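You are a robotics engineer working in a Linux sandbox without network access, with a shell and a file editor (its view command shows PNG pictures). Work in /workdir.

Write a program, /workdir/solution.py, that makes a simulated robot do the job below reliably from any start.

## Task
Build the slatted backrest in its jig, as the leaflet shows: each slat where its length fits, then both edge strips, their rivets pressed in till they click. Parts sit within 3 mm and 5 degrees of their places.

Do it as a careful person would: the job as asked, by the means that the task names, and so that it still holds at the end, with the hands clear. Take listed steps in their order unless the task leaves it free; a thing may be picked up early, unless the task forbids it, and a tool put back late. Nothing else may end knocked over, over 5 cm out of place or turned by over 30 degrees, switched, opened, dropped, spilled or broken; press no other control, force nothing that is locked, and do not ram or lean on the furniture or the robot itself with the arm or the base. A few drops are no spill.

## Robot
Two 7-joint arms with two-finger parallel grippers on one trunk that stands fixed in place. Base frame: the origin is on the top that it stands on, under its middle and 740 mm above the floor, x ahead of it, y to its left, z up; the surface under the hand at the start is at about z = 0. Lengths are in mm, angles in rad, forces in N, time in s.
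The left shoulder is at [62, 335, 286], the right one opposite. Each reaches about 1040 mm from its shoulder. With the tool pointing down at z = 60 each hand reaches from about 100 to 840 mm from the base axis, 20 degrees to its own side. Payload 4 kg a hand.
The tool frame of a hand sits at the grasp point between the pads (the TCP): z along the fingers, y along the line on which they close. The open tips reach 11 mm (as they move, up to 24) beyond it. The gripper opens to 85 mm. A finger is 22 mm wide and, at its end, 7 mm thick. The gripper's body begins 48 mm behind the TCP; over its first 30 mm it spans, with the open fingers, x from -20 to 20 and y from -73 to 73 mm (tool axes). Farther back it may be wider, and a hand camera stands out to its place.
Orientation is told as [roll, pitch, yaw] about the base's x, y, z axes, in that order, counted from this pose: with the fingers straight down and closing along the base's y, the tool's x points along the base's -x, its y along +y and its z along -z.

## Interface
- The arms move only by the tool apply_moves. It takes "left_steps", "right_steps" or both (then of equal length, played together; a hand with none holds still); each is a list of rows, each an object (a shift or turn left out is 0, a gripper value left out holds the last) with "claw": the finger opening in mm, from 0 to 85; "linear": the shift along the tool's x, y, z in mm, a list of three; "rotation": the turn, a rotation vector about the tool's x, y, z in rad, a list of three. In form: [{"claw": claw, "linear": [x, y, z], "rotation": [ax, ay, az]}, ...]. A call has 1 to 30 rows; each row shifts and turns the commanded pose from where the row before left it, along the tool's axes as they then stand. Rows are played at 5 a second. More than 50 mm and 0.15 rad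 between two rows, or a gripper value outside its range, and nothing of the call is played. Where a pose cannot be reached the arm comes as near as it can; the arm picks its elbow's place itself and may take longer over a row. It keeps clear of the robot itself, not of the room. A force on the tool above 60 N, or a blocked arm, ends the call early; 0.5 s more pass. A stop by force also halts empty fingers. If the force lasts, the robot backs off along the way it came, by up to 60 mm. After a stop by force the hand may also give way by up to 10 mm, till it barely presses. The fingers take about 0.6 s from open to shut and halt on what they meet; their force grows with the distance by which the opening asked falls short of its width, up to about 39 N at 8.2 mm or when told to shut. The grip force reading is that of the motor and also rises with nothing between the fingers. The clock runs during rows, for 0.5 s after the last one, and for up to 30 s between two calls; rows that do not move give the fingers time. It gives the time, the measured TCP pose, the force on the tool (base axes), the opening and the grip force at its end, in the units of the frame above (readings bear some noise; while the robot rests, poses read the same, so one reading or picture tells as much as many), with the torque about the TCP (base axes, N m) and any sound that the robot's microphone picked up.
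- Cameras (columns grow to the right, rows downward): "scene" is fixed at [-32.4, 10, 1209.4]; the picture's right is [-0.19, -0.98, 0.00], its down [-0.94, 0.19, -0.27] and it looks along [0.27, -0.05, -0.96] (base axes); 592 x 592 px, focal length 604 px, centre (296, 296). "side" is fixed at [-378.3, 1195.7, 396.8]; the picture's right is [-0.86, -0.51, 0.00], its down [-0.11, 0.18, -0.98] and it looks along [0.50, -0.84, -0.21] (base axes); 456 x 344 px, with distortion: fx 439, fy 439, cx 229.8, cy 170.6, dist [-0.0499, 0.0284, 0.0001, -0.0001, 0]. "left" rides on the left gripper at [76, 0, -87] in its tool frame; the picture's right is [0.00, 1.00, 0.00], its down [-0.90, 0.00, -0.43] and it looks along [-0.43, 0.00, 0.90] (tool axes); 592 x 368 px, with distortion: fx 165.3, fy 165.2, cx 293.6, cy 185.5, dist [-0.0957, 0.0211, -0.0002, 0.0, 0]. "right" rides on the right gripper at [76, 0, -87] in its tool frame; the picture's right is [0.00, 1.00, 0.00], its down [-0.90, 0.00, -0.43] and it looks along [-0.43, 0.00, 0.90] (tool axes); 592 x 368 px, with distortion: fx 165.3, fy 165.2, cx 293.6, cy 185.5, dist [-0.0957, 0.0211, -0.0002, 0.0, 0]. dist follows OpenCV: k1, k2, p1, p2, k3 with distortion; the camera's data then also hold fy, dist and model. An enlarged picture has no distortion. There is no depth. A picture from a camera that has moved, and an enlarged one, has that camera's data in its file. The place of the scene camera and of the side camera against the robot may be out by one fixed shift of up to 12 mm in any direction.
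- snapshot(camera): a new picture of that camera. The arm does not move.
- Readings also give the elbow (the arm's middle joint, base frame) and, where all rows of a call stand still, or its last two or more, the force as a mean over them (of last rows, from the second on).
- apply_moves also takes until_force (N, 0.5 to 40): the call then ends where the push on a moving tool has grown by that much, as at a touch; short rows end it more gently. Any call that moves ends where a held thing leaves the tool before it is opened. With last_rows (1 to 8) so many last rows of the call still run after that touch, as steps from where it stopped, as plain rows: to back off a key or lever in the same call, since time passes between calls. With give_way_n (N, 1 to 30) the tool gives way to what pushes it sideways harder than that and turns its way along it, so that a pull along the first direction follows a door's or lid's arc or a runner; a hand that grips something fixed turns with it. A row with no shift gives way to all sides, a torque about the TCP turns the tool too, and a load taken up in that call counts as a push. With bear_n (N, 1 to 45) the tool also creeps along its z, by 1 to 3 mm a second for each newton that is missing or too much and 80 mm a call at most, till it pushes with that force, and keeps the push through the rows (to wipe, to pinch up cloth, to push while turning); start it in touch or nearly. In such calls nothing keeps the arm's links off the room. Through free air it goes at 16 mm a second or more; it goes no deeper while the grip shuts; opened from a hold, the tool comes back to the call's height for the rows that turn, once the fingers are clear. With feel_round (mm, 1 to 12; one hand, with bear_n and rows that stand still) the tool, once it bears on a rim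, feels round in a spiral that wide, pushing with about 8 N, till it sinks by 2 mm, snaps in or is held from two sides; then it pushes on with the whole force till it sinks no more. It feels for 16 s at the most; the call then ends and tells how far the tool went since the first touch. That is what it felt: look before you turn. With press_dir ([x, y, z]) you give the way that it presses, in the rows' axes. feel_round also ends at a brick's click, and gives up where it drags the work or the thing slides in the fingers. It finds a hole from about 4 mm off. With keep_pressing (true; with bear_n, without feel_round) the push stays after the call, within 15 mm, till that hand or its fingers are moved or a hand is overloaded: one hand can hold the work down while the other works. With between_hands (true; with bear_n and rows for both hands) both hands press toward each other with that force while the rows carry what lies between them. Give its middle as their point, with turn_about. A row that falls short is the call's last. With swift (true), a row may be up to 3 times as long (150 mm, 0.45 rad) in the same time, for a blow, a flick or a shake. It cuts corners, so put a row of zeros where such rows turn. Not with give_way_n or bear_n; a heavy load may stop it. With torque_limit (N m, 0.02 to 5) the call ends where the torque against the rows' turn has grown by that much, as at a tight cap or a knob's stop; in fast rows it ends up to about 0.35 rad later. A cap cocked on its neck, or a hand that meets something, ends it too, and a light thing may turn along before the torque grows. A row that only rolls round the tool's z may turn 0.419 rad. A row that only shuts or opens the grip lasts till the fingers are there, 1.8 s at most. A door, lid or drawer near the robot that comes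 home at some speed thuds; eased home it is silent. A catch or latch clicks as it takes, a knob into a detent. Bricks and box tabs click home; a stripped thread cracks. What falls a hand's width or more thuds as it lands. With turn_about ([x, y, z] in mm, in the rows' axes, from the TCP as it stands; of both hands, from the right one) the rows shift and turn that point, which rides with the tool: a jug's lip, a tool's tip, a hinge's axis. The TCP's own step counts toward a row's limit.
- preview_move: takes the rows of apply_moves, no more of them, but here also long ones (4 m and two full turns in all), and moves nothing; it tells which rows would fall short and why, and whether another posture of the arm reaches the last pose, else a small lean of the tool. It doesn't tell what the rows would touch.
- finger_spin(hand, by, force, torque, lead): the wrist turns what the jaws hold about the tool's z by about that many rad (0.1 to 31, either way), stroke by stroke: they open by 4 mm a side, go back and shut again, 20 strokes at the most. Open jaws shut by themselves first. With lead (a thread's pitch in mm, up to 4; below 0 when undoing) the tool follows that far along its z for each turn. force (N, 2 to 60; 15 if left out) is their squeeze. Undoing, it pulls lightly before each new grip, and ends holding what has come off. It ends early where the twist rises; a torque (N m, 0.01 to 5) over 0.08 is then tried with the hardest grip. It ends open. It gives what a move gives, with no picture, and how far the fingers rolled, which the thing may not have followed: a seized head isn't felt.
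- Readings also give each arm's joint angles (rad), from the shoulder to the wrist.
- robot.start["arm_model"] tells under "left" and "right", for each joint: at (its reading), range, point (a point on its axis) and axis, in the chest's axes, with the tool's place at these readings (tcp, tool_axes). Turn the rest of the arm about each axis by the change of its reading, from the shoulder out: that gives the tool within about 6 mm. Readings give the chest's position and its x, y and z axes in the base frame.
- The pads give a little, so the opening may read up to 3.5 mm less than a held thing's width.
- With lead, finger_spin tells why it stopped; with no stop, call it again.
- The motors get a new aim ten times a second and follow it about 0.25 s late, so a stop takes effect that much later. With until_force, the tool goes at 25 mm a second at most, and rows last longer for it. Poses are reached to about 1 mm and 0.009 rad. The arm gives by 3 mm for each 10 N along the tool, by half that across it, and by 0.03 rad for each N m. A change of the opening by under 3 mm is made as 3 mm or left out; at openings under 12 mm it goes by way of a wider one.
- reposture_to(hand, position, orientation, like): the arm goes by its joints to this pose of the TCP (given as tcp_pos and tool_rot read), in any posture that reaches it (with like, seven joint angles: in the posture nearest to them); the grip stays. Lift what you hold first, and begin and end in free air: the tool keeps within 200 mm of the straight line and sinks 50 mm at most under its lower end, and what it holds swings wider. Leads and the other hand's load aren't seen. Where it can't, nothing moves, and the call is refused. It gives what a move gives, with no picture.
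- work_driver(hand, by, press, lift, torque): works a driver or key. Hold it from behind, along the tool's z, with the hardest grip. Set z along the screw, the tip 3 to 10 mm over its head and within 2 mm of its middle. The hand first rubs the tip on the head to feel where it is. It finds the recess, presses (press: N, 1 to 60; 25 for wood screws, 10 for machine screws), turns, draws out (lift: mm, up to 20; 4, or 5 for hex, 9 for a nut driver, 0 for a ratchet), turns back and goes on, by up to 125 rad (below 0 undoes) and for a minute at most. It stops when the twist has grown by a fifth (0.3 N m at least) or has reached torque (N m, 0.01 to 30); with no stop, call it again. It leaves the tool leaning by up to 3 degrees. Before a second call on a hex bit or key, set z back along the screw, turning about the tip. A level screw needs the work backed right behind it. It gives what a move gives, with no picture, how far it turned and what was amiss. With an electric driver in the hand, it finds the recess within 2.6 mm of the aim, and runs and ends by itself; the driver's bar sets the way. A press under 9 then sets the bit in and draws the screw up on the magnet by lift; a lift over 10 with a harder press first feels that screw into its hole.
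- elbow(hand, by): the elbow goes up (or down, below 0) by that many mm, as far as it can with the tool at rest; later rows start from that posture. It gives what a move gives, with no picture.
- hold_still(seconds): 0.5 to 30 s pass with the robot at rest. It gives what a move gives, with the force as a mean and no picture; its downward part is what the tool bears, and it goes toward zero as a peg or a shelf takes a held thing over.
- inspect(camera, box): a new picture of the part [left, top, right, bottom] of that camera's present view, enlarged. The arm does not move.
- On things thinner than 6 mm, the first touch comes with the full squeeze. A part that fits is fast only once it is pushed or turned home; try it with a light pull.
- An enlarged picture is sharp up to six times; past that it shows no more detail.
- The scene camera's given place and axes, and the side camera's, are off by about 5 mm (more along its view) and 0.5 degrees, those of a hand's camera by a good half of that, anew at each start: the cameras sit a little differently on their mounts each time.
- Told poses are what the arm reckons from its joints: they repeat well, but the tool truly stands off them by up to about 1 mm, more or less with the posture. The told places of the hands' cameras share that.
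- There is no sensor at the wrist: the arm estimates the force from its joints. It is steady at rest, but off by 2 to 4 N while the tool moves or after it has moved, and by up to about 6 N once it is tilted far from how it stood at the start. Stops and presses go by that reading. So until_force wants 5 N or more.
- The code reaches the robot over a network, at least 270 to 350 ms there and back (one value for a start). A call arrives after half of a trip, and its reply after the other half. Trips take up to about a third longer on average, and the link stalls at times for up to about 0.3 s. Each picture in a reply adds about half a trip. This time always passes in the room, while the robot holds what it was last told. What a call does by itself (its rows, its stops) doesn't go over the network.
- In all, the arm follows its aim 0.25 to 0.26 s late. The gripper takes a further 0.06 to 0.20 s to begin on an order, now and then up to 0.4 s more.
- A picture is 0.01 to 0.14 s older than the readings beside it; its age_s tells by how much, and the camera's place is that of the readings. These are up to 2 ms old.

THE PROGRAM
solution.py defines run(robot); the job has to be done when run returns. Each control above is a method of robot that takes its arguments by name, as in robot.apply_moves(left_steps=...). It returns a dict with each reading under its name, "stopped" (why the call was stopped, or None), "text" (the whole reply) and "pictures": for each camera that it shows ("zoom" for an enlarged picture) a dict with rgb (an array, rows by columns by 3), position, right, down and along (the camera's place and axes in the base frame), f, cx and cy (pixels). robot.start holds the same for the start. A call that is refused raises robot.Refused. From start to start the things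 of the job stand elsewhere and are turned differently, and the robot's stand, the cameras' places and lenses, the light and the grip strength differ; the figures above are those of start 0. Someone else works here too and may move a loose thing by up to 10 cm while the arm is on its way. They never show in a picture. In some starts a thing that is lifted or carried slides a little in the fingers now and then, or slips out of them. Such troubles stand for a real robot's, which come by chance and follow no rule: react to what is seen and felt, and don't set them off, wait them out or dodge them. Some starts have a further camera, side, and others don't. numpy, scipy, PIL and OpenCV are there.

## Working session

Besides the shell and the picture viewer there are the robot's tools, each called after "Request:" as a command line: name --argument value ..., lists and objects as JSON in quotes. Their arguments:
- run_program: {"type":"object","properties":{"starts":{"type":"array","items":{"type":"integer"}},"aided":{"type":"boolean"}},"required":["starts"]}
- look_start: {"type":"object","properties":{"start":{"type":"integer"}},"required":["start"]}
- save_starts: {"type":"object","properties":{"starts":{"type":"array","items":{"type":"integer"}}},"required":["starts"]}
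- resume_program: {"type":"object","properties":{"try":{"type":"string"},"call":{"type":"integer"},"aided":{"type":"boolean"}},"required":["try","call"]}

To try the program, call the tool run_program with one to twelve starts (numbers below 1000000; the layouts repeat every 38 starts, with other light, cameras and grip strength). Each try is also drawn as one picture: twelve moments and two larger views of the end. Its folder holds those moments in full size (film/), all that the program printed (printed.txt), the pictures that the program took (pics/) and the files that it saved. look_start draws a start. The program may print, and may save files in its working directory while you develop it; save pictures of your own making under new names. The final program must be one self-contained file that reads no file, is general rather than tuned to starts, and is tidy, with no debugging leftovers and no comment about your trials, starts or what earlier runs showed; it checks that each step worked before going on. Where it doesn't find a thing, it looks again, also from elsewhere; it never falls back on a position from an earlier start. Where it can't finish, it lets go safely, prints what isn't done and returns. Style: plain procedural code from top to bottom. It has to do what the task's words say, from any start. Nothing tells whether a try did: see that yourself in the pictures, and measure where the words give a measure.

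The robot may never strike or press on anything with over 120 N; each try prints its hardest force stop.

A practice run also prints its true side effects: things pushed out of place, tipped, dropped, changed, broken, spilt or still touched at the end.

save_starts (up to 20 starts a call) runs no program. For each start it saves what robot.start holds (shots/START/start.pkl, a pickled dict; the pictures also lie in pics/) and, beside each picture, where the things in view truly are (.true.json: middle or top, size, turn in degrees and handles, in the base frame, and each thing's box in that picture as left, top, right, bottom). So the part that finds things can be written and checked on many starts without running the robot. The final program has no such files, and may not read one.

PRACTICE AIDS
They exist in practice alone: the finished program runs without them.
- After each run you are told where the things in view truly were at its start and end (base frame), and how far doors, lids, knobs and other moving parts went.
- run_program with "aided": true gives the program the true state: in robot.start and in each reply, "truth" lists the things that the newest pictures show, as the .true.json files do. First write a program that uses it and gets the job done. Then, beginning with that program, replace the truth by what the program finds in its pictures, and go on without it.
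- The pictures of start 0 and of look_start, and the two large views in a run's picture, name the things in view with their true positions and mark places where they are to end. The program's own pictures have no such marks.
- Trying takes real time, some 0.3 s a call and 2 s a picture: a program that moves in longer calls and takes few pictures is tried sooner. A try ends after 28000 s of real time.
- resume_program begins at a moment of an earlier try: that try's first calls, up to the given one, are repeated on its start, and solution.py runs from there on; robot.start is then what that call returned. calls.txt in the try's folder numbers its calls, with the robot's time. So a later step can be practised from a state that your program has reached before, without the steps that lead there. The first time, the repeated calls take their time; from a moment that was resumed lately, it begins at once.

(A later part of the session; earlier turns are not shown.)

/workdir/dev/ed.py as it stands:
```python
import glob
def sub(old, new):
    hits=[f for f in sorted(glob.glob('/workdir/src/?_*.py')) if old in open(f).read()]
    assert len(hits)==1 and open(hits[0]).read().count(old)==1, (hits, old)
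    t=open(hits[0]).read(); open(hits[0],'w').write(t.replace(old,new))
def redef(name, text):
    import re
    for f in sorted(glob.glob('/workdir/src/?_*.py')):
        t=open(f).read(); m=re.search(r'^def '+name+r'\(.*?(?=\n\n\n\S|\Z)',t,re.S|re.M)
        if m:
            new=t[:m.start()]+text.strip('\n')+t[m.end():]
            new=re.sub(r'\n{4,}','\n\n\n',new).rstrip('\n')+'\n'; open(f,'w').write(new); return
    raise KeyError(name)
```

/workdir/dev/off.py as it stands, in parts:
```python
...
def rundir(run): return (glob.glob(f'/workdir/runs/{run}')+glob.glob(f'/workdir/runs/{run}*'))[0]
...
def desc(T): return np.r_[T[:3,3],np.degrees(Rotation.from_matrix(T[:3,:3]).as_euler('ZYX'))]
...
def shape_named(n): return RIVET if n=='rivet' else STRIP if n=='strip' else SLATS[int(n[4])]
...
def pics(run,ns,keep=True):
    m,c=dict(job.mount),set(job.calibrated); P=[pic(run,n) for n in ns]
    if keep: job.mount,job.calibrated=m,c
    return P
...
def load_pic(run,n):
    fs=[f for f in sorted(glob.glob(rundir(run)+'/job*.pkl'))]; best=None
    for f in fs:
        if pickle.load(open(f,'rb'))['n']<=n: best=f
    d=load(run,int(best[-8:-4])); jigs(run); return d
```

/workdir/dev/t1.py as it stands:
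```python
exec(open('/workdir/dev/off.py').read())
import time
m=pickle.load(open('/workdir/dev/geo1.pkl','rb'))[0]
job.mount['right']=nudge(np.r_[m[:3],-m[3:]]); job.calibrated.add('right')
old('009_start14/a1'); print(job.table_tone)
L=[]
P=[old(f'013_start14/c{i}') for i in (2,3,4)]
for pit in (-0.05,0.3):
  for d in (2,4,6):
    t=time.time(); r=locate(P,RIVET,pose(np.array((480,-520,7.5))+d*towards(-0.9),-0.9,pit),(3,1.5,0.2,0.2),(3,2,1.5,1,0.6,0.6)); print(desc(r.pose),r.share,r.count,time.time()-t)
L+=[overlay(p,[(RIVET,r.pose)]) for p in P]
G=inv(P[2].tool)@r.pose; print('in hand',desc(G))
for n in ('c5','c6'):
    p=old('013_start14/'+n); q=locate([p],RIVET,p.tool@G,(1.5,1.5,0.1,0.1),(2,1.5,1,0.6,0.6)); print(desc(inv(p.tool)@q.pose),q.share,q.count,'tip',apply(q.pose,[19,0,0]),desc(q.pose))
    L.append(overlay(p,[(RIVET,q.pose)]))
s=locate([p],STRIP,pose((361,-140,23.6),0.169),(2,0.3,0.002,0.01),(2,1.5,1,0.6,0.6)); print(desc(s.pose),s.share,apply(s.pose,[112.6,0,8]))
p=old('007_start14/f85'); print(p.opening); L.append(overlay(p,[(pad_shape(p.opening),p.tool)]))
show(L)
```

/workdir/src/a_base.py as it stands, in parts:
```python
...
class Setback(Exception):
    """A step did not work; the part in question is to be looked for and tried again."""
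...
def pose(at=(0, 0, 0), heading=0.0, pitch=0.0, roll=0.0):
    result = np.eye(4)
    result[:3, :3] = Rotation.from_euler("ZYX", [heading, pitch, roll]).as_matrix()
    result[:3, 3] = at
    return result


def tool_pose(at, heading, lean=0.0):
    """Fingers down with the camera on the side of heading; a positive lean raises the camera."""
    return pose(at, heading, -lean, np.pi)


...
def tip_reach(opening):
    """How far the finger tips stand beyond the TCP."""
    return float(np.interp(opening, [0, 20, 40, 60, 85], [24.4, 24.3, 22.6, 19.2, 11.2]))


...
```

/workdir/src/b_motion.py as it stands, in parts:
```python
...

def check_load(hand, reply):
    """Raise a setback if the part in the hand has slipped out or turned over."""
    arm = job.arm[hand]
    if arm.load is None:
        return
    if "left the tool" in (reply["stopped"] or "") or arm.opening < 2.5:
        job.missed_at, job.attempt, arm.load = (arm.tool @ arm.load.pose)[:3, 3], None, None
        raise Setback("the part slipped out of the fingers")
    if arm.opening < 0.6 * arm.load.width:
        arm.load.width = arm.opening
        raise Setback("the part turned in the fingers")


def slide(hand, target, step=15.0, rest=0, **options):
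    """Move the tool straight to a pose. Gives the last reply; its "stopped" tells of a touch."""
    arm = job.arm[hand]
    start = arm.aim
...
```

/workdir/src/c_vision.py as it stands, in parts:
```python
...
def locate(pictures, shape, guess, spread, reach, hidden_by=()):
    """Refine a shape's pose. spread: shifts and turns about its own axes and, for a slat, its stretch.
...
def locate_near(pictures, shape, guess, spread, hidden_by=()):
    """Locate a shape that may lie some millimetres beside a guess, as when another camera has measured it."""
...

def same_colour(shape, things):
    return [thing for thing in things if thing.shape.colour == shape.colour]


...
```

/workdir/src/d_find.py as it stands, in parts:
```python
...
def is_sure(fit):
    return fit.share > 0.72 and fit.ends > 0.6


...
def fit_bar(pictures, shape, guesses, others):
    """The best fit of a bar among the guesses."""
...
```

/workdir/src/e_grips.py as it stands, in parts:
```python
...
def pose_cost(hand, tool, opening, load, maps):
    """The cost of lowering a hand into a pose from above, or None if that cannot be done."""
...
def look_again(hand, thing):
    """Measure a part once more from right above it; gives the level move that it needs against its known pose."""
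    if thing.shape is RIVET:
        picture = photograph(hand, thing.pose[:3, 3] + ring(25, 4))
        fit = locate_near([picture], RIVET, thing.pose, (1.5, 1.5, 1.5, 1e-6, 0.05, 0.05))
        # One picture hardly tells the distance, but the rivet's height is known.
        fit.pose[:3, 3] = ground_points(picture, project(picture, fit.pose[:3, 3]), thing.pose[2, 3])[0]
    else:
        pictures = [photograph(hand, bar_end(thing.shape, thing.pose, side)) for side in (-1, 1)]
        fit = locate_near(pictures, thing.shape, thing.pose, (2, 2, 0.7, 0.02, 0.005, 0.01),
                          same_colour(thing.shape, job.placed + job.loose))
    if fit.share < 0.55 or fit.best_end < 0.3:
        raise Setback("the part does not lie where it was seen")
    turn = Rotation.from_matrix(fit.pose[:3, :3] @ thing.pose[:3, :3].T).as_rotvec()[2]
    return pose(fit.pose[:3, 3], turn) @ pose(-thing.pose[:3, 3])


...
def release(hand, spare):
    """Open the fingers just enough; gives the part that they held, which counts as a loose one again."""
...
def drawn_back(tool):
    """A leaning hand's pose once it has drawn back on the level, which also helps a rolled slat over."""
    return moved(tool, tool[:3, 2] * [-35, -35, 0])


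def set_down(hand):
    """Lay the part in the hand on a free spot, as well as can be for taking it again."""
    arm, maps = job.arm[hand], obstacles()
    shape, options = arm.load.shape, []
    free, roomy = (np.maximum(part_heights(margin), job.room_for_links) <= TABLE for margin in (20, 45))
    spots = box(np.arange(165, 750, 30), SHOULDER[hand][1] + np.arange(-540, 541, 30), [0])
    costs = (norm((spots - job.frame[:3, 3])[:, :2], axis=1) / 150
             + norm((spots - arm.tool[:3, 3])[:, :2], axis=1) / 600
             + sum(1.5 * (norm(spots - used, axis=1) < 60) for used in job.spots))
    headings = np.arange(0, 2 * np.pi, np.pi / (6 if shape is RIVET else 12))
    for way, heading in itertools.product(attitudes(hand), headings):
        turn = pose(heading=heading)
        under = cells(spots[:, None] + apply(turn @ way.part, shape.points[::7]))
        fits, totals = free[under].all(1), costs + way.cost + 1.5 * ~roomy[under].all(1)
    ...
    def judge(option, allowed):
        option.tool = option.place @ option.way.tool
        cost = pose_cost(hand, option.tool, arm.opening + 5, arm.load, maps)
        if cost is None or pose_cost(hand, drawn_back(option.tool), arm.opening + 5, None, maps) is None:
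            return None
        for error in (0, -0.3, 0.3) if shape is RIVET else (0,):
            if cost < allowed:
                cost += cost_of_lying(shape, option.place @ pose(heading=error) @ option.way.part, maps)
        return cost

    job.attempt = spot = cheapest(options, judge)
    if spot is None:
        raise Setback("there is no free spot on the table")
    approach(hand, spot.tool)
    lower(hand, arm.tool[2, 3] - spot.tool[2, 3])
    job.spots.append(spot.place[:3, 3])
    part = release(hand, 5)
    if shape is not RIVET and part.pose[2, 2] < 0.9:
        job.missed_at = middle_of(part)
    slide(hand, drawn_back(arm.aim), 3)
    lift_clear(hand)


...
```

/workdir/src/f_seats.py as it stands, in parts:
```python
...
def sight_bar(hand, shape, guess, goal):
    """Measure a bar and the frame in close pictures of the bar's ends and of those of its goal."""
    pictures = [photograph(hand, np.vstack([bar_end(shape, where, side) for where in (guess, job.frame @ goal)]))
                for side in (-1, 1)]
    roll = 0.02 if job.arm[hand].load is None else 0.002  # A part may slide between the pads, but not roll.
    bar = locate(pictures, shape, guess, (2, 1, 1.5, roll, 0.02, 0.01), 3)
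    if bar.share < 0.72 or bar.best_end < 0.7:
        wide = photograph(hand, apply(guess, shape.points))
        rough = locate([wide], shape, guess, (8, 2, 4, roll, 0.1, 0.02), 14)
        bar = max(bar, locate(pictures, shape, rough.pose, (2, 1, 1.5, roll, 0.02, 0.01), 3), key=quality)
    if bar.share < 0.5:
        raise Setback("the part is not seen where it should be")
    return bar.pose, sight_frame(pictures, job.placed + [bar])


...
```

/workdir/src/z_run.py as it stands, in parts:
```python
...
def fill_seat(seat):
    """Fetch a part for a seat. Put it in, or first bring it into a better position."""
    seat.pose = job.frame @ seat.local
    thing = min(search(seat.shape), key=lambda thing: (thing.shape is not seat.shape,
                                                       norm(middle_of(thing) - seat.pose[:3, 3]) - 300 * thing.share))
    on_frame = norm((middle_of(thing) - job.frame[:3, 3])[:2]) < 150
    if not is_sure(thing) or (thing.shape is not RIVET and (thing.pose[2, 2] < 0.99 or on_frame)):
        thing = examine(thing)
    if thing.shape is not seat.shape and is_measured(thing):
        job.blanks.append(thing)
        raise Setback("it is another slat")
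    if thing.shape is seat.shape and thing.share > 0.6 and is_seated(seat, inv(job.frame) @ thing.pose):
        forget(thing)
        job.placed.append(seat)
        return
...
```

```bash
cd /workdir; sed -n 230,582p src/d_find.py
```

```text
    mask = mask.copy()
    mask[mask > 0] = job.room[cells(ground_points(picture, np.argwhere(mask)[:, ::-1], z))] < 0
    return mask


def bar_colour(picture, shape):
    return picture.colours["blue" if shape is STRIP else "slat"]


def bar_patches(picture, shape):
    """The patches that have the size and colour of a bar like a shape."""
    z = min(shape.height, 15)
    mask = (bar_colour(picture, shape) > 0.5) & uncovered(picture, same_colour(shape, job.placed))
    return [patch for some in (mask, over_table(picture, mask, z)) for patch in patches(picture, some, z, 2)
            if 190 < patch.length < 340 and 6 < patch.width < 50]


def rolls_of(shape):
    """The ways up in which a bar can lie."""
    return (0, np.pi / 2) if shape is STRIP else (0, np.pi / 2, np.pi, -np.pi / 2)


def resting(shape, where, heights):
    """A shape's pose raised or lowered till it stands on the map."""
    return moved(where, (TABLE / -2 - headroom(apply(where, shape.points), heights)) * UP)


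def on_table(shape, where):
    return moved(where, (0.3 - apply(where, shape.points)[:, 2].min()) * UP)


def evidence(picture, shape, known):
    """Per pixel: 1 for a bar's colour that no known part explains, below 0 for other colours, else 0."""
    scale, own = picture.f / picture.told[2, 3], bar_colour(picture, shape)
    fresh = (own > 0.5) & picture.open
    for thing in same_colour(shape, known):
        fresh &= 1 - silhouette(picture, thing.shape.pieces, thing.pose, 0.6 + scale)
    too_wide = cv2.dilate(cv2.morphologyEx(fresh, cv2.MORPH_OPEN, disc(26 * scale)), disc(6 * scale))
    other = np.clip(1 - 2 * own, 0, 1) * (1 - 0.5 * picture.colours["dark"]) * picture.open
    return (over_table(picture, fresh & (1 - too_wide), 20) - other).astype(np.float32)


def coverage(picture, image, shape, poses):
    """For each of a bar's poses, the sum of an image over its silhouette; ones give about 1 from above."""
    points, normals, views = shape.skin[:, :3], shape.skin[:, 3:], view_of(picture) @ poses
    seen = points @ views[:, :3, :3].transpose(0, 2, 1) + views[:, None, :3, 3]
    facing = -(points * normals).sum(1) - np.einsum("ni,nij->nj", views[:, :3, 3], views[:, :3, :3]) @ normals.T
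    areas = np.maximum(facing, 0) / np.maximum(norm(seen, axis=2), 50)
    return 2.7 * (sample(image, pixels(picture, seen)) * areas).mean(1)


def hunt(pictures, shape, others):
    """Seek a bar that lies anyhow, even across others: breed poses till they cover the most evidence.

    Gives the best pose for each way up, best first, each with its score.
    """
    rng, heights = np.random.default_rng(0), np.maximum(heights_with(others), job.room)
    images = [evidence(picture, shape, others + job.placed) for picture in pictures]
    seeds = np.vstack([ground_points(picture, np.argwhere(image > 0)[:, ::-1], rng.uniform(5, 70, (image > 0).sum()))
                       for picture, image in zip(pictures, images)] + [job.frame[:3, 3]])

    def poses(rows):
        result = np.tile(np.eye(4), (len(rows), 1, 1))
        result[:, :3, :3], result[:, :3, 3] = Rotation.from_euler("ZYX", rows[:, 3:]).as_matrix(), rows[:, :3]
        return result @ pose((0, 0, -0.6 * shape.height))

    def scores(where):
        points = shape.skin[:, :3] @ where[:, :3, :3].transpose(0, 2, 1) + where[:, None, :3, 3]
        halves = np.array_split(points[..., 2] - heights[cells(points)], 2, axis=1)
        unrest = sum(np.maximum(abs(half.min(1)) - 2.5, 0) for half in halves)
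        return sum(coverage(*pair, shape, where) for pair in zip(pictures, images)) - np.minimum(0.015 * unrest, 0.6)

    found = []
    for roll in rolls_of(shape):
        rows = np.c_[rng.choice(seeds, 8000), rng.uniform(0, np.pi, 8000), rng.normal([0, roll], 0.1, (8000, 2))]
        rows[:, :3] -= poses(rows)[:, :3, 0] * rng.uniform(-0.5, 0.5, (8000, 1)) * shape.length
        for size in np.geomspace(1, 0.03, 40):
            best = rows[np.argsort(-scores(poses(rows)))[:25]]
            parents, first, second = (rng.choice(best, 200) for _ in range(3))
            alike = norm((first - second)[:, :3], axis=1, keepdims=True) < 60
            scatter = size * rng.normal(0, [6, 6, 6, 0.05, 0.05, 0.15], (200, 6))
            children = parents + 0.6 * alike * (first - second) + scatter
            children[:, 5] = np.clip(children[:, 5], roll - 0.6, roll + 0.6)
            rows = np.vstack([best, children])
        where = poses(best[:1])
        found.append(SimpleNamespace(shape=shape, pose=where[0], score=scores(where)[0], share=0.5, ends=0.0))
    return sorted(found, key=lambda thing: -thing.score)


def missing_slats():
    return [slat for slat in SLATS if all(seat.shape is not slat for seat in job.placed)] or SLATS


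def slat_of_length(length):
    return min(missing_slats(), key=lambda slat: abs(slat.length - length))


def is_sure(fit):
    return fit.share > 0.72 and fit.ends > 0.6


def quality(fit):
    return fit.share + 0.3 * fit.ends


def fit_slat(pictures, shape, guess, others):
    """Fit a slat and settle which one it is. If its ends are not clear, either end is held and each length tried."""
    def refit(slat, where):
        return locate(pictures, slat, where, (1, 1, 1, 0.02, 0.01, 0.01), 1.5, others)

    rough = locate(pictures, shape, guess, (6, 4, 4, 0.05, 0.05, 0.05, 0.05), 10, others)
    fit = refit(slat_of_length(shape.length * rough.stretch), rough.pose)
    if fit.share < 0.6 or fit.ends > 0.6:
        return fit
    return max((refit(slat, rough.pose @ pose((side * (slat.length - shape.length * rough.stretch) / 2, 0, 0)))
                for slat in missing_slats() for side in (-1, 1)), key=quality)


def fit_bar(pictures, shape, guesses, others):
    """The best fit of a bar among the guesses."""
    fits, others = [], same_colour(shape, others)
    for guess in guesses:
        if shape is STRIP:
            fits.append(locate(pictures, shape, guess, (6, 4, 4, 0.05, 0.05, 0.05), 10, others))
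        else:
            fits.append(fit_slat(pictures, shape, guess, others))
        if is_sure(fits[-1]):
            break
    fit = max(fits, key=quality)
    heading, pitch, roll = Rotation.from_matrix(fit.pose[:3, :3]).as_euler("ZYX")
    if abs(pitch) < 0.03 and abs(np.sin(2 * roll)) < 0.25 and apply(fit.pose, fit.shape.points)[:, 2].min() < 5:
        fit.pose = on_table(fit.shape, pose(fit.pose[:3, 3], heading, 0, round(2 * roll / np.pi) * np.pi / 2))
    return fit


def nearest_pictures(pictures, point):
    """The two pictures that show a point most nearly from above."""
    showing = [p for p in pictures if sample(p.open, project(p, point)[None, None], False)[0, 0]]
    showing = [picture for picture in showing if picture.hand in job.calibrated] or showing
    return sorted(showing, key=lambda picture: norm(picture.told[:2, 3] - point[:2]))[:2]


def lies_at(thing, centre, heading):
    """Whether a part lies about at a place and, if it is a bar, along a heading."""
    own = heading_of(thing.pose[:3, 0])
    along, aside, _ = abs((centre - middle_of(thing)) @ pose(heading=own)[:3, :3])
    aligned = thing.shape is RIVET or abs(np.sin(heading - own)) < 0.1
    return along < 8 + 0.3 * thing.shape.length and aside < 13 and aligned


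def is_among(thing, things):
    return any(lies_at(other, middle_of(thing), heading_of(thing.pose[:3, 0]))
               for other in same_colour(thing.shape, things))


def heights_with(things):
    """The heights of the jig, the parts in their seats and the bars among some things."""
    known, job.loose = job.loose, [thing for thing in things if thing.shape is not RIVET]
    heights, job.loose = part_heights(0), known
    return heights


def nearest_first(pictures, find):
    """What is found in each of the pictures, in the order of the distance from its camera."""
    seen = [(norm(picture.told[:2, 3] - patch.centre[:2]), patch) for picture in pictures for patch in find(picture)]
    return [patch for _, patch in sorted(seen, key=lambda pair: pair[0])]


def find_bars(pictures):
    """The loose slats and strips that some pictures show."""
    known = [thing for thing in job.loose if thing.shape is not RIVET and is_sure(thing)]
    found, heights = [], heights_with([])
    for kind in (SLATS[0], STRIP):
        for patch in nearest_first(pictures, lambda picture: bar_patches(picture, kind)):
            place = patch.centre, patch.heading
            if any(lies_at(thing, *place) for thing in same_colour(kind, found) if is_sure(thing)):
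                continue
            shape = STRIP if kind is STRIP else slat_of_length(patch.length)
            others = [thing for thing in found + known if is_sure(thing) and not lies_at(thing, *place)]
            guesses = [resting(shape, pose(*place, 0, roll) @ pose(-shape.height / 2 * UP), heights)
                       for roll in rolls_of(shape)]
            fit = fit_bar(nearest_pictures(pictures, patch.centre), shape, guesses, others + job.placed)
            if fit.share > 0.5:
                found.append(fit)
    for thing in known:
        showing = nearest_pictures(pictures, middle_of(thing))
        if showing and not is_among(thing, filter(is_sure, found)):
            if locate(showing, thing.shape, thing.pose, (1, 1, 1, 0.01, 0.01, 0.01), 2).share > 0.35:
                found.append(thing)
    return found


def find_parts(pictures):
    """Bring the list of loose parts up to date with some pictures."""
    unseen = [thing for thing in job.loose if not nearest_pictures(pictures, middle_of(thing))]
    found = find_bars(pictures)
    heights, known = heights_with(found), found + same_colour(RIVET, job.placed)
    for patch in nearest_first(pictures, lambda picture: rivet_patches(picture, known)):
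        guess = resting(RIVET, pose(patch.centre - 5 * towards(patch.heading), patch.heading), heights)
        found.append(SimpleNamespace(shape=RIVET, pose=guess, share=0.5 * patch.surround, ends=0.0))
    job.loose = []
    for thing in sorted(found + unseen, key=lambda thing: not is_sure(thing)):
        listed = thing.shape.colour == "slat" and any(other.shape is thing.shape for other in job.loose)
        if not (listed and is_sure(thing)) and not is_among(thing, job.loose + job.placed):
            job.loose.append(thing)


def middle_of(thing):
    return apply(thing.pose, (thing.shape.points.min(0) + thing.shape.points.max(0)) / 2)


def rivet_patches(picture, known):
    """Dark patches of a rivet's size that have table, wood or the backrest all round them."""
    scale = picture.f / (picture.told[2, 3] - 8)
    bars = [silhouette(picture, thing.shape.pieces, thing.pose) for thing in job.placed if thing.shape is not RIVET]
    frame = silhouette(picture, [np.vstack(FRAME.rails)] if bars else FRAME.rails, job.frame, 1 + 2 * scale)
    mask = 1 - frame + frame * cv2.erode(np.max([0 * frame] + bars, 0), disc(2 * scale))
    mask &= (picture.colours["dark"] > 0.5) & uncovered(picture, known)
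    found = patches(picture, cv2.morphologyEx(mask, cv2.MORPH_CLOSE, disc(max(1, scale))), 8, 4.8)
    covered = frame | (1 - uncovered(picture, known))
    backdrop = np.maximum(picture.colours["table"] + picture.colours["wood"], 0.7 * covered).astype(np.float32)
    for patch in found:
        patch.surround = sample(backdrop, project(picture, patch.centre + ring(22, 24))[None]).mean()
    return [patch for patch in found if 7 < patch.length < 38 and 5 < patch.width < 27 and patch.surround > 0.55
            and job.room[cells(patch.centre)] < TALL]


def forget(thing):
    job.loose = [other for other in job.loose if other is not thing]


def rivet_guesses(picture, near):
    """The poses at which a rivet's outline runs best along steps from dark to light and from grey to colour."""
    scale = picture.f / norm(picture.told[:3, 3] - near)
    slopes = 0
    for image, level in ((np.log(picture.rgb.mean(2) + 4), 0.06), (-picture.colours["grey"], 0.15)):
        slope = np.dstack(np.gradient(cv2.GaussianBlur(image, (0, 0), 0.7 * scale))[::-1]) * scale
        slopes += (slope / (norm(slope, axis=2, keepdims=True) + level)).astype(np.float32)
    shifts = scale * box(*[np.arange(-13, 13.1, 0.65)] * 2, [0])[:, None, :2]
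    matches = []
    for heading, pitch in [*itertools.product(np.radians(np.arange(0, 360, 7.5)), (0.3, -0.05)), (0, -np.pi / 2)]:
        where = pose(near, heading, pitch) @ pose((-3.5, 0, 0))
        _, places, normals, _ = visible_edges(picture, RIVET, view_of(picture) @ where, picture.open)
        if len(places) > 20:
            scores = (sample(slopes, places + shifts) * normals).sum((1, 2)) / (len(places) + 25)
            shift = ground_points(picture, project(picture, near) + shifts[scores.argmax()], near[2])[0] - near
            matches.append((scores.max(), where[:3, 3] + shift, heading, pitch))
    # One outline cannot tell a shank that slants down from one that slants up.
    matches = sorted(matches, key=lambda match: -match[0])[:3]
    return [pose(at, heading, slant) for _, at, heading, pitch in matches
            for slant in ((0.3, -0.05, -0.35) if pitch > -1 else (pitch, -pitch))]


def fit_in_hole(pictures, hole):
    """The best fit of a rivet that stands in a strip's hole, at any depth."""
    return max((locate(pictures, RIVET, pose(hole + height * UP, 0, np.pi / 2), (2, 1.2, 1.2, 1e-6, 0.12, 0.12), 4)
                for height in (5.5, 8.5, 11.5)), key=lambda fit: fit.share)


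def fit_rivet(pictures, thing, heights):
    """The pose of a rivet that lies near its known place, on the table or on whatever else is there."""
    eye = inv(view_of(pictures[0]))[:3, 3]
    fits = [locate(pictures, RIVET, thing.pose, (2, 2, 2, 1e-6, 0.15, 0.15), 4)]
    fits += [fit_in_hole(pictures, hole) for hole in apply(job.frame, HOLES + STRIP_THICK * UP)
             if norm((hole - thing.pose[:3, 3])[:2]) < 15]
    for guess in rivet_guesses(pictures[0], middle_of(thing)):
        lowest = apply(guess, RIVET.points)[:, 2].min()
        for level in np.unique(np.round(heights[cells(guess[:3, 3] + ring(4, 6))] / 3) * 3):
            ray = guess[:3, 3] - eye
            where = moved(guess, ray * (level - lowest) / ray[2])
            fits.append(locate(pictures, RIVET, where, (2, 2, 2, 1e-6, 0.15, 0.15), 3))
    fit = max(fits, key=lambda fit: fit.share)
    if apply(fit.pose, RIVET.points)[:, 2].min() < 3.5:
        height = on_table(RIVET, fit.pose)[2, 3]
        fit.pose[:3, 3] = ground_points(pictures[0], project(pictures[0], fit.pose[:3, 3]), height)[0]
    return fit


def greyness(picture, thing):
    mask = silhouette(picture, thing.shape.pieces, thing.pose)
    return (mask * np.maximum(picture.colours["grey"], picture.colours["dark"])).sum() / max(mask.sum(), 1)


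def examine_rivet(thing, others):
    pictures = look_twice(middle_of(thing) + ring(22, 4), 190)
    fit = fit_rivet(pictures, thing, heights_with(others))
    return fit if fit.share > 0.7 and greyness(pictures[0], fit) > 0.45 else None


def is_measured(fit):
    """Whether a part's pose is known well enough to take it with a narrow opening."""
    return fit.share > 0.6 and fit.ends > 0.4


def examine_bar(thing, others):
    """Fit a bar to pictures from above and from both its sides. If its outline is not clear, a rough pose has to do."""
    points, across = apply(thing.pose, thing.shape.points), towards(heading_of(thing.pose[:3, 0]) + np.pi / 2)
    pictures = []
    for side in (0, 0.45, -0.45):
        pictures.append(look(points, 270, [pictures[0].hand] if pictures else job.calibrated,
                             lambda tool, eye: 12 * abs((eye - middle_of(thing)) @ across / 270 - side),
                             (points[::8, None] + ring(35, 4)).reshape(-1, 3)))
    if norm((middle_of(thing) - job.frame[:3, 3])[:2]) < 150:
        sight_frame(pictures, job.placed + [thing])
    fit = fit_bar(pictures, thing.shape, [thing.pose], others + job.placed)
    if is_sure(fit):
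        return fit
    rough = hunt(pictures, thing.shape, others)
    fit = max(fit, fit_bar(pictures, thing.shape, [guess.pose for guess in rough], others + job.placed), key=quality)
    return fit if is_measured(fit) or fit.share > 0.78 else rough[0] if rough[0].score > 0.35 else None


def examine(thing):
    """Measure from close by how a part lies, and which slat it is."""
    forget(thing)
    fit = (examine_rivet if thing.shape is RIVET else examine_bar)(thing, list(filter(is_sure, job.loose)))
    if fit is None:
        if thing.share > 0.5:
            job.missed_at = middle_of(thing)
        job.blanks.append(thing)
        raise Setback("the part does not lie where it was seen")
    job.loose = [other for other in job.loose if not is_among(other, [fit])] + [fit]
    return fit


def search(shape):
    """The loose parts that may be of a shape. If none is known, look where one was missed, then everywhere.

    Things that have already been examined in vain are passed over, till nothing else is left.
    """
    def candidates():
        return [thing for thing in job.loose
                if (thing.shape is shape or thing.shape.colour == shape.colour and not is_sure(thing))
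                and (is_sure(thing) or not is_among(thing, job.blanks))]

    def look_through(pictures):
        find_parts(pictures)
        if pictures and shape is not RIVET and not candidates():
            job.loose += [thing for thing in hunt(pictures, shape, job.loose + job.blanks)[:1] if thing.score > 0.25]

    if job.missed_at is not None:
        near, job.missed_at = job.missed_at * [1, 1, 0], None
        with contextlib.suppress(Setback):
            look_through(look_twice(near + ring(30, 4), 400, ring(130 + shape.points[:, 0].max(), 8) + near))
    for x, height in ((330, 427), (220, 380), (440, 427)):
        if not candidates():
            look_through(scan_table(x, height))
            map_room([])
        if not candidates() and x == 220:
            job.blanks = []
    if not candidates():
        raise Setback("the part is nowhere to be seen")
    return candidates()
```

```bash
cd /workdir; cat /tmp/t1.py; cat dev/off.py; ls runs | tail -30; df -h . | tail -1
```

```text
exec(open('dev/off.py').read())
run='047_start117'
F=pickle.load(open(rundir(run)+'/fits.pkl','rb'))
for first in (132,134,136,138,140,144):
    load_pic(run,first); P=pics(run,[first,first+1])
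    g=[f for f in F if f[0]==[first,first+1] and f[1].startswith('slat')][0]
    sp=(2,1,1.5,0.002,0.02,0.01) if first>132 else (2, 2, 0.7, 0.02, 0.005, 0.01)
    print(first,'guess',desc(g[2]))
    for sh in (0,-8,-4,4,8):
        f=locate(P,SLATS[5],g[2]@pose((sh,0,0)),sp,3); print('   ',sh,desc(f.pose),round(f.share,2),round(f.ends,2),round(f.best_end,2))
import pickle,sys,glob
for f in sorted(glob.glob('/workdir/src/?_*.py')): exec(compile(open(f).read(),f,'exec'))
np.set_printoptions(precision=2,suppress=True,linewidth=170)
job.mount={h:np.eye(4) for h in HANDS}; job.table_tone={}; job.calibrated=set()
def rundir(run): return (glob.glob(f'/workdir/runs/{run}')+glob.glob(f'/workdir/runs/{run}*'))[0]
def pic(run,n):
    p=pickle.load(open(f'{rundir(run)}/p{n:03d}.pkl','rb')); p['rgb']=cv2.imdecode(p['png'],1)[...,::-1]; h=p['hand']
    job.mount[h]=p['mount']; job.table_tone[h]=p['tone']
    (job.calibrated.add if p['cal'] else job.calibrated.discard)(h)
    r=develop(h,p,p['tool'],p['opening']); r.n=n; return r
def overlay(pic,items=(),hand=False):
    im=(255*(pic.rgb/255.)**0.7).astype(np.uint8).copy()
    if hand: cv2.drawContours(im,cv2.findContours(pic.open.copy(),cv2.RETR_LIST,cv2.CHAIN_APPROX_NONE)[0],-1,(255,255,0),1)
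    for sh,T in items:
        _,uv,n,lip=visible_edges(pic,sh,view_of(pic)@T,pic.open)
        for (u,v),l in zip(uv,lip): cv2.circle(im,(int(u*16),int(v*16)),10,(255,0,255) if l else (255,0,0),-1,cv2.LINE_AA,4)
    cv2.putText(im,str(getattr(pic,'n','')),(4,18),0,0.6,(255,255,0),2)
    return im
def classes(pic):
    c=pic.colours; return np.clip(sum(c[k][...,None]*np.array(v) for k,v in dict(table=(0,140,0),wood=(200,130,30),strip=(0,200,255),slat=(255,255,255),dark=(120,0,120)).items()),0,255).astype(np.uint8)
def show(L,n=3,name='a',k=1.0):
    H=max(x.shape[0] for x in L); W=max(x.shape[1] for x in L)
    L=[np.pad(x,((0,H-x.shape[0]),(0,W-x.shape[1]),(0,0))) for x in L]; n=min(n,len(L)); L=L+[L[0]*0]*(-len(L)%n)
    im=np.vstack([np.hstack(L[i:i+n]) for i in range(0,len(L),n)])
    if k!=1: im=cv2.resize(im,None,fx=k,fy=k,interpolation=cv2.INTER_AREA)
    cv2.imwrite(f'/workdir/view/{name}.png',im[...,::-1])
def desc(T): return np.r_[T[:3,3],np.degrees(Rotation.from_matrix(T[:3,:3]).as_euler('ZYX'))]
import re,json
def shape_named(n): return RIVET if n=='rivet' else STRIP if n=='strip' else SLATS[int(n[4])]
def name_of(sh): return 'rivet' if sh is RIVET else 'strip' if sh is STRIP else f'slat{[s is sh for s in SLATS].index(True)}'
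def state(run,n=None):
    fs=sorted(glob.glob(rundir(run)+'/state*.pkl')); fs=[f for f in fs if n is None or int(f[-7:-4])<=n]
    d=pickle.load(open(fs[-1],'rb'))
    vars(job).update(table=d['table'],stands=d['stands'],frame=d['frame'],mount=d['mount'],table_tone=d['tone'],camera=d['camera'],calibrated=set(d['calibrated']),
        loose=[SimpleNamespace(shape=shape_named(a),pose=b) for a,b in d['loose']],placed=[SimpleNamespace(shape=shape_named(a),pose=b) for a,b in d['placed']],setbacks=[],missed_at=None,parking=False)
    map_room([]); return d
def pics(run,ns,keep=True):
    m,c=dict(job.mount),set(job.calibrated); P=[pic(run,n) for n in ns]
    if keep: job.mount,job.calibrated=m,c
    return P
def survey_ns(run):
    t=open(rundir(run)+'/log.txt').read(); t=t[:t.index('  part')]; return [int(x) for x in re.findall(r'pic (\d+)',t)]
def truth(s):
    T={}
    for f in sorted(glob.glob(f'/workdir/shots/{s%38}/pics/*.true.json')):
        for t in json.load(open(f))['things']:
            if 'centre' in t: T[(t['name'],tuple(np.round(t['centre'])))]=t
    return list(T.values())
def load(run,call=None):
    fs=sorted(glob.glob(rundir(run)+'/job*.pkl')); fs=[f for f in fs if call is None or int(f[-8:-4])<=call]
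    d=pickle.load(open(fs[-1],'rb')); job.tops=TALL; job.gauged=[]; vars(job).update(d); job.calibrated=set(d['calibrated']); job.attempt=None
    job.loose=[SimpleNamespace(**dict(x,shape=shape_named(x['shape']))) for x in d['loose']]
    job.blanks=[SimpleNamespace(**dict(x,shape=shape_named(x['shape']))) for x in d['blanks'] if isinstance(x,dict)]
    seats=sum(list_seats(),[]); job.placed=[s for s in seats if s.name in d['placed']]; map_room([]); job.seats=seats
    return d
def jigs(run):
    job.jig={}
    for h,v in re.findall(r'calibrated (\w+) .*frame \[(.*)\]',open(rundir(run)+'/log.txt').read()):
        v=np.array(v.split(),float); job.jig[h]=pose(v[:3],*np.radians(v[3:]))
def load_pic(run,n):
    fs=[f for f in sorted(glob.glob(rundir(run)+'/job*.pkl'))]; best=None
    for f in fs:
        if pickle.load(open(f,'rb'))['n']<=n: best=f
    d=load(run,int(best[-8:-4])); jigs(run); return d
042_start82
042_start88
043_start82
044_start82
045_start55
046_start63
046_start64
046_start66
046_start67
046_start68
046_start69
046_start70
046_start71
046_start72
046_start74
046_start75
046_start78
047_start114
047_start115
047_start117
047_start119
047_start121
047_start122
047_start123
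047_start124
047_start127
047_start130
047_start141
047_start149
048_start123
/dev/vda        252G   18G   64G  22% /
```

```bash
cd /workdir; rm -rf /tmp/src_047; cp -r src /tmp/src_047; cat > /tmp/fix.py <<'EOF'
exec(open('/workdir/dev/ed.py').read())
redef('check_load', '''
def check_load(hand, reply):
    """Raise a setback if the part in the hand has slipped out or turned over."""
    arm, load = job.arm[hand], job.arm[hand].load
    if load is None:
        return
    if "left the tool" in (reply["stopped"] or "") or (arm.opening < 2.5 and load.shape is not RIVET):
        job.missed_at, job.attempt, arm.load = (arm.tool @ load.pose)[:3, 3], None, None
        raise Setback("the part slipped out of the fingers")
    if arm.opening < min(0.6 * load.width, load.width - 3):
        load.width = arm.opening
        if load.shape is RIVET:  # It may be gone, or it may have slid up behind the pads.
            job.missed_at = (arm.tool @ load.pose)[:3, 3]
            load.pose = inv(tool_pose(tip_reach(0) * UP, 0)) @ pose(HEAD_RADIUS * UP, 0, RIVET_SLANT)
        raise Setback("the part turned in the fingers")
''')
sub('''    shape, options = arm.load.shape, []
    free, roomy''', '''    shape, options = arm.load.shape, []
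    spare = 40 if shape is RIVET and arm.opening < 10 else 5  # Behind the pads it only comes out of a wide opening.
    free, roomy''')
sub('''        cost = pose_cost(hand, option.tool, arm.opening + 5, arm.load, maps)
        if cost is None or pose_cost(hand, drawn_back(option.tool), arm.opening + 5, None, maps) is None:''',
'''        cost = pose_cost(hand, option.tool, arm.opening + spare, arm.load, maps)
        if cost is None or pose_cost(hand, drawn_back(option.tool), arm.opening + spare, None, maps) is None:''')
sub("    part = release(hand, 5)\n", "    part = release(hand, spare)\n")
sub('''    if not is_sure(thing) or (thing.shape is not RIVET and (thing.pose[2, 2] < 0.99 or on_frame)):''',
'''    if not is_sure(thing) or (thing.shape is not RIVET and (on_frame or not np.allclose(thing.pose[:3, 2], UP))):''')
sub('''    fit = max(fit, fit_bar(pictures, thing.shape, [guess.pose for guess in rough], others + job.placed), key=quality)
''', '''    fit = max(fit, fit_bar(pictures, thing.shape, [guess.pose for guess in rough], others + job.placed), key=quality)
    # The pictures may disagree by too much for the short ends to show in all; the one from above tells them best.
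    hidden_by = same_colour(fit.shape, others + job.placed)
    fit.ends = max(fit.ends, locate(pictures[:1], fit.shape, fit.pose, (2, 1, 2, 0.01, 0.01, 0.01), 2, hidden_by).ends)
''')
sub('''def same_colour(shape, things):''', '''def match_ends(pictures, fit, spread, hidden_by=()):
    """A bar's fit with just one end on an edge may be stuck on a shadow; try it further along for a sure one."""
    if fit.ends > 0.5:
        return fit
    others = (locate(pictures, fit.shape, fit.pose @ pose((shift, 0, 0)), spread, 3, hidden_by)
              for shift in (-4, 4, -8, 8))
    return next(filter(is_sure, others), fit)


def same_colour(shape, things):''')
sub('''    bar = locate(pictures, shape, guess, (2, 1, 1.5, roll, 0.02, 0.01), 3)
''', '''    spread = (2, 1, 1.5, roll, 0.02, 0.01)
    bar = match_ends(pictures, locate(pictures, shape, guess, spread, 3), spread)
''')
sub('''        bar = max(bar, locate(pictures, shape, rough.pose, (2, 1, 1.5, roll, 0.02, 0.01), 3), key=quality)''',
'''        bar = max(bar, locate(pictures, shape, rough.pose, spread, 3), key=quality)''')
sub('''        fit = locate_near(pictures, thing.shape, thing.pose, (2, 2, 0.7, 0.02, 0.005, 0.01),
                          same_colour(thing.shape, job.placed + job.loose))
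''', '''        spread, hidden_by = (2, 2, 0.7, 0.02, 0.005, 0.01), same_colour(thing.shape, job.placed + job.loose)
        fit = match_ends(pictures, locate_near(pictures, thing.shape, thing.pose, spread, hidden_by), spread, hidden_by)
''')
EOF
python /tmp/fix.py; awk 'length>120{print FILENAME": "FNR}' src/*.py
cat > /tmp/t2.py <<'EOF'
exec(open('dev/off.py').read())
import os
tot=low=0
for run in sys.argv[1:]:
    F=pickle.load(open(rundir(run)+'/fits.pkl','rb')); seen=set()
    txt=open(rundir(run)+'/log.txt').read()
    for m in re.finditer(r'fit (slat\d|strip) pics \[(\d+), (\d+)\] .* (\d\.\d\d)/(\d\.\d\d)',txt):
        ns=[int(m[2]),int(m[3])]
        if tuple(ns) in seen: continue
        seen.add(tuple(ns))
        g=[f for f in F if f[0]==ns and f[1]==m[1]]
        if not g: continue
        g=g[0]; tot+=1
        if g[5]>0.5: continue
        load_pic(run,ns[0]); P=pics(run,ns)
        if norm(P[0].told[:3,3]-P[1].told[:3,3])>5: continue
        low+=1
        sp=(2,1,1.5,0.002 if P[0].opening<22.5 else 0.02,0.02,0.01)
        f0=locate(P,shape_named(m[1]),g[2],sp,3); f=match_ends(P,f0,sp)
        if f is not f0: print(run,ns,m[1],'open %.0f'%P[0].opening,'%.2f/%.2f -> %.2f/%.2f'%(f0.share,f0.ends,f.share,f.ends),desc(inv(f0.pose)@f.pose),'z %.0f'%f.pose[2,3],flush=True)
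print(tot,low)
EOF
(timeout 550 python /tmp/t2.py $(ls runs | grep '^046') > /tmp/o1.txt 2>&1 &) ; timeout 550 python /tmp/t2.py $(ls runs | grep '^047') > /tmp/o2.txt 2>&1; sleep 5; cat /tmp/o1.txt /tmp/o2.txt
```

```text
621 271
047_start114 [78, 79] slat4 open 33 0.88/0.00 -> 0.99/1.00 [-2.01 -0.01  0.32  0.   -0.42 -0.04] z 1
047_start117 [132, 133] slat5 open 33 0.91/0.00 -> 1.00/1.00 [-2.57  0.01  0.23 -0.   -0.49  0.06] z 0
047_start117 [134, 135] slat5 open 20 0.92/0.00 -> 0.99/1.00 [-3.36  0.01  0.21 -0.   -0.57  0.02] z 39
047_start117 [136, 137] slat5 open 20 0.91/0.00 -> 0.98/1.00 [-2.98 -0.01  0.21 -0.   -0.49 -0.03] z 28
047_start117 [138, 139] slat5 open 20 0.87/0.00 -> 0.98/1.00 [-3.71 -0.    0.23 -0.   -0.6  -0.02] z 20
047_start117 [140, 141] slat5 open 20 0.88/0.00 -> 0.98/1.00 [-3.98 -0.01  0.25 -0.   -0.64 -0.04] z 27
047_start117 [142, 143] slat5 open 20 0.92/0.00 -> 0.99/1.00 [-4.17 -0.01  0.24 -0.   -0.68 -0.03] z 27
047_start117 [144, 145] slat5 open 20 0.88/0.00 -> 0.96/0.77 [-4.28 -0.01  0.24 -0.   -0.69 -0.02] z 27
047_start124 [20, 21] slat0 open 33 0.88/0.00 -> 0.98/1.00 [-1.6  -0.    0.2  -0.   -0.42 -0.02] z 1
047_start141 [65, 66] slat4 open 44 0.89/0.32 -> 0.98/0.89 [-2.44 -0.01 -0.14  0.01 -0.3  -0.01] z 0
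690 348
```

```bash
cd /workdir; cat dev/resume.py; ls dev; grep -n '^==\|!!!!' runs/047_start123/log.txt | tail -32; grep -n '^==\|!!!!' runs/047_start114/log.txt | tail -32
```

```text
# python dev/resume.py RUN CALL : writes dev/_state.py (job state for resume_program)
import pickle,sys,glob,zlib,base64,re,numpy as np
from scipy.spatial.transform import Rotation
run,call=sys.argv[1],int(sys.argv[2])
d=pickle.load(open(f'/workdir/runs/{run}/job{call:04d}.pkl','rb'))
d['lens']={h:dict(d['lens'][h],rgb=np.zeros(np.shape(d['lens'][h]['rgb']),np.uint8)) for h in ('left','right')}
if 'jig' not in d:
    d['jig']={}
    for h,v in re.findall(r'calibrated (\w+) .*frame \[(.*)\]',open(f'/workdir/runs/{run}/log.txt').read()):
        v=np.array(v.split(),float); T=np.eye(4); T[:3,:3]=Rotation.from_euler('ZYX',np.radians(v[3:])).as_matrix(); T[:3,3]=v[:3]; d['jig'][h]=T
d.setdefault('spots',[]); d.setdefault('tops',280.); d.setdefault('gauged',[]); d['call']=call
call=d['call']=max(int(l.split()[0]) for l in open(f'/workdir/runs/{run}/calls.txt') if l[0].isdigit() and float(l.split()[1])<=d['now']+0.01); print('resume at call',call)
blob=base64.b85encode(zlib.compress(pickle.dumps(d,4))).decode()
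open('/workdir/dev/_state.py','w').write(f'''
import zlib as _z, base64 as _b
_S = _pk.loads(_z.decompress(_b.b85decode({blob!r})))
def _shape(n): return RIVET if n == 'rivet' else STRIP if n == 'strip' else SLATS[int(n[4])]
_list_seats = list_seats
def list_seats(): return _seats
_lay_all = lay_all
def lay_all(seats):
    if not all(s.name in _S['placed'] for s in seats): _lay_all(seats)
def begin(robot):
    global _seats
    robot.start['pictures'] = _S['lens']; _n[0] = _S['n']; _calls[0] = _S['call']
    vars(job).update({{k: v for k, v in _S.items() if k not in ('lens', 'n', 'call')}}, robot=robot, attempt=None)
    job.loose = [SimpleNamespace(**dict(x, shape=_shape(x['shape']))) for x in _S['loose']]
    job.blanks = [SimpleNamespace(**dict(x, shape=_shape(x['shape']))) for x in _S['blanks'] if isinstance(x, dict)]
    _seats = _list_seats(); job.placed = [s for s in sum(_seats, []) if s.name in _S['placed']]
    for s in _seats[2]: s.clicked = s.name in _S.get('clicked', ())
    map_room([]); note(robot.hold_still(seconds=0.5))
''')
print(len(blob), 'bytes; placed', d['placed'])
_state.py
build.py
col.py
core0.py
ed.py
f.py
g.py
geo1.pkl
geo1.py
geo2.py
geo3.py
hooks.py
kin0.py
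l.sh
layout.py
lib0.py
lib1.py
mont.py
off.py
one.py
r1.py
resume.py
t1.py
t2.py
t3.py
t4.py
t5.py
t6.py
t7.py
t8.py
t9.py
truth.py
unused.py
v.py
vis0.py
x1.py
x2.py
x3.py
x4.py
x5.py
x6.py
x7.py
x8.py
x9.py
202:== slat 7 pic 88 call 248 t 425.4
304:!!!! slat 7 the part does not go into its seat pic 142 t 551.1
308:== slat 7 pic 142 call 379 t 564.7
361:== strip 1 pic 161 call 434 t 652.0
379:== strip 2 pic 171 call 466 t 691.0
406:== rivet 1 pic 183 call 505 t 743.3
414:== rivet 1 pic 186 call 523 t 793.9
432:== rivet 2 pic 193 call 558 t 856.6
440:== rivet 2 pic 196 call 576 t 898.7
449:== rivet 2 pic 199 call 596 t 936.6
458:!!!! rivet 2 the part slipped out of the fingers pic 202 t 968.8
459:== rivet 2 pic 202 call 613 t 970.1
474:!!!! rivet 2 the part slipped out of the fingers pic 207 t 1003.3
475:== rivet 2 pic 207 call 631 t 1003.3
488:== rivet 2 pic 212 call 653 t 1057.0
507:== rivet 3 pic 219 call 691 t 1119.3
515:== rivet 3 pic 222 call 711 t 1159.8
536:== rivet 4 pic 229 call 750 t 1222.4
545:== rivet 4 pic 232 call 772 t 1282.0
556:!!!! rivet 4 the part slipped out of the fingers pic 235 t 1316.6
557:== rivet 4 pic 235 call 785 t 1316.6
569:!!!! rivet 4 the part turned in the fingers pic 240 t 1358.2
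573:== rivet 4 pic 240 call 810 t 1387.0
578:!!!! rivet 4 the part does not lie where it was seen pic 242 t 1394.7
579:== rivet 4 pic 242 call 815 t 1394.7
601:!!!! rivet 4 the part is nowhere to be seen pic 262 t 1502.4
602:== rivet 4 pic 262 call 859 t 1502.4
626:!!!! rivet 4 the part does not lie where it was seen pic 282 t 1615.2
627:== rivet 4 pic 282 call 904 t 1615.2
650:!!!! rivet 4 the part does not lie where it was seen pic 302 t 1734.3
651:== rivet 4 pic 302 call 949 t 1734.3
674:!!!! rivet 4 the part does not lie where it was seen pic 322 t 1853.4
190:== slat 4 pic 68 call 193 t 420.9
208:== slat 5 pic 78 call 219 t 468.3
227:== slat 6 pic 88 call 254 t 516.6
246:== slat 7 pic 98 call 286 t 564.3
283:== strip 1 pic 110 call 318 t 620.5
305:== strip 2 pic 121 call 350 t 667.5
343:== rivet 1 pic 139 call 398 t 753.3
352:== rivet 1 pic 142 call 418 t 797.6
359:== rivet 1 pic 145 call 436 t 826.2
380:== rivet 2 pic 152 call 472 t 896.7
389:== rivet 2 pic 155 call 496 t 954.3
397:== rivet 2 pic 158 call 518 t 997.4
405:== rivet 2 pic 161 call 537 t 1047.2
426:== rivet 3 pic 168 call 570 t 1110.3
436:!!!! rivet 3 the part slipped out of the fingers pic 171 t 1150.5
437:== rivet 3 pic 171 call 589 t 1150.5
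450:!!!! rivet 3 the part turned in the fingers pic 176 t 1194.0
454:== rivet 3 pic 176 call 611 t 1213.3
479:== rivet 4 pic 185 call 646 t 1277.6
497:!!!! rivet 4 the part does not lie where it was seen pic 199 t 1354.1
498:== rivet 4 pic 199 call 676 t 1354.1
502:!!!! rivet 4 the part does not lie where it was seen pic 201 t 1360.0
503:== rivet 4 pic 201 call 680 t 1360.0
522:!!!! rivet 4 the part does not lie where it was seen pic 215 t 1438.6
523:== rivet 4 pic 215 call 710 t 1438.6
527:!!!! rivet 4 the part does not lie where it was seen pic 217 t 1444.4
528:== rivet 4 pic 217 call 714 t 1444.4
532:!!!! rivet 4 the part does not lie where it was seen pic 219 t 1450.1
533:== rivet 4 pic 219 call 718 t 1450.1
551:!!!! rivet 4 the part does not lie where it was seen pic 233 t 1528.7
552:== rivet 4 pic 233 call 748 t 1528.7
556:!!!! rivet 4 the part does not lie where it was seen pic 235 t 1534.4
```

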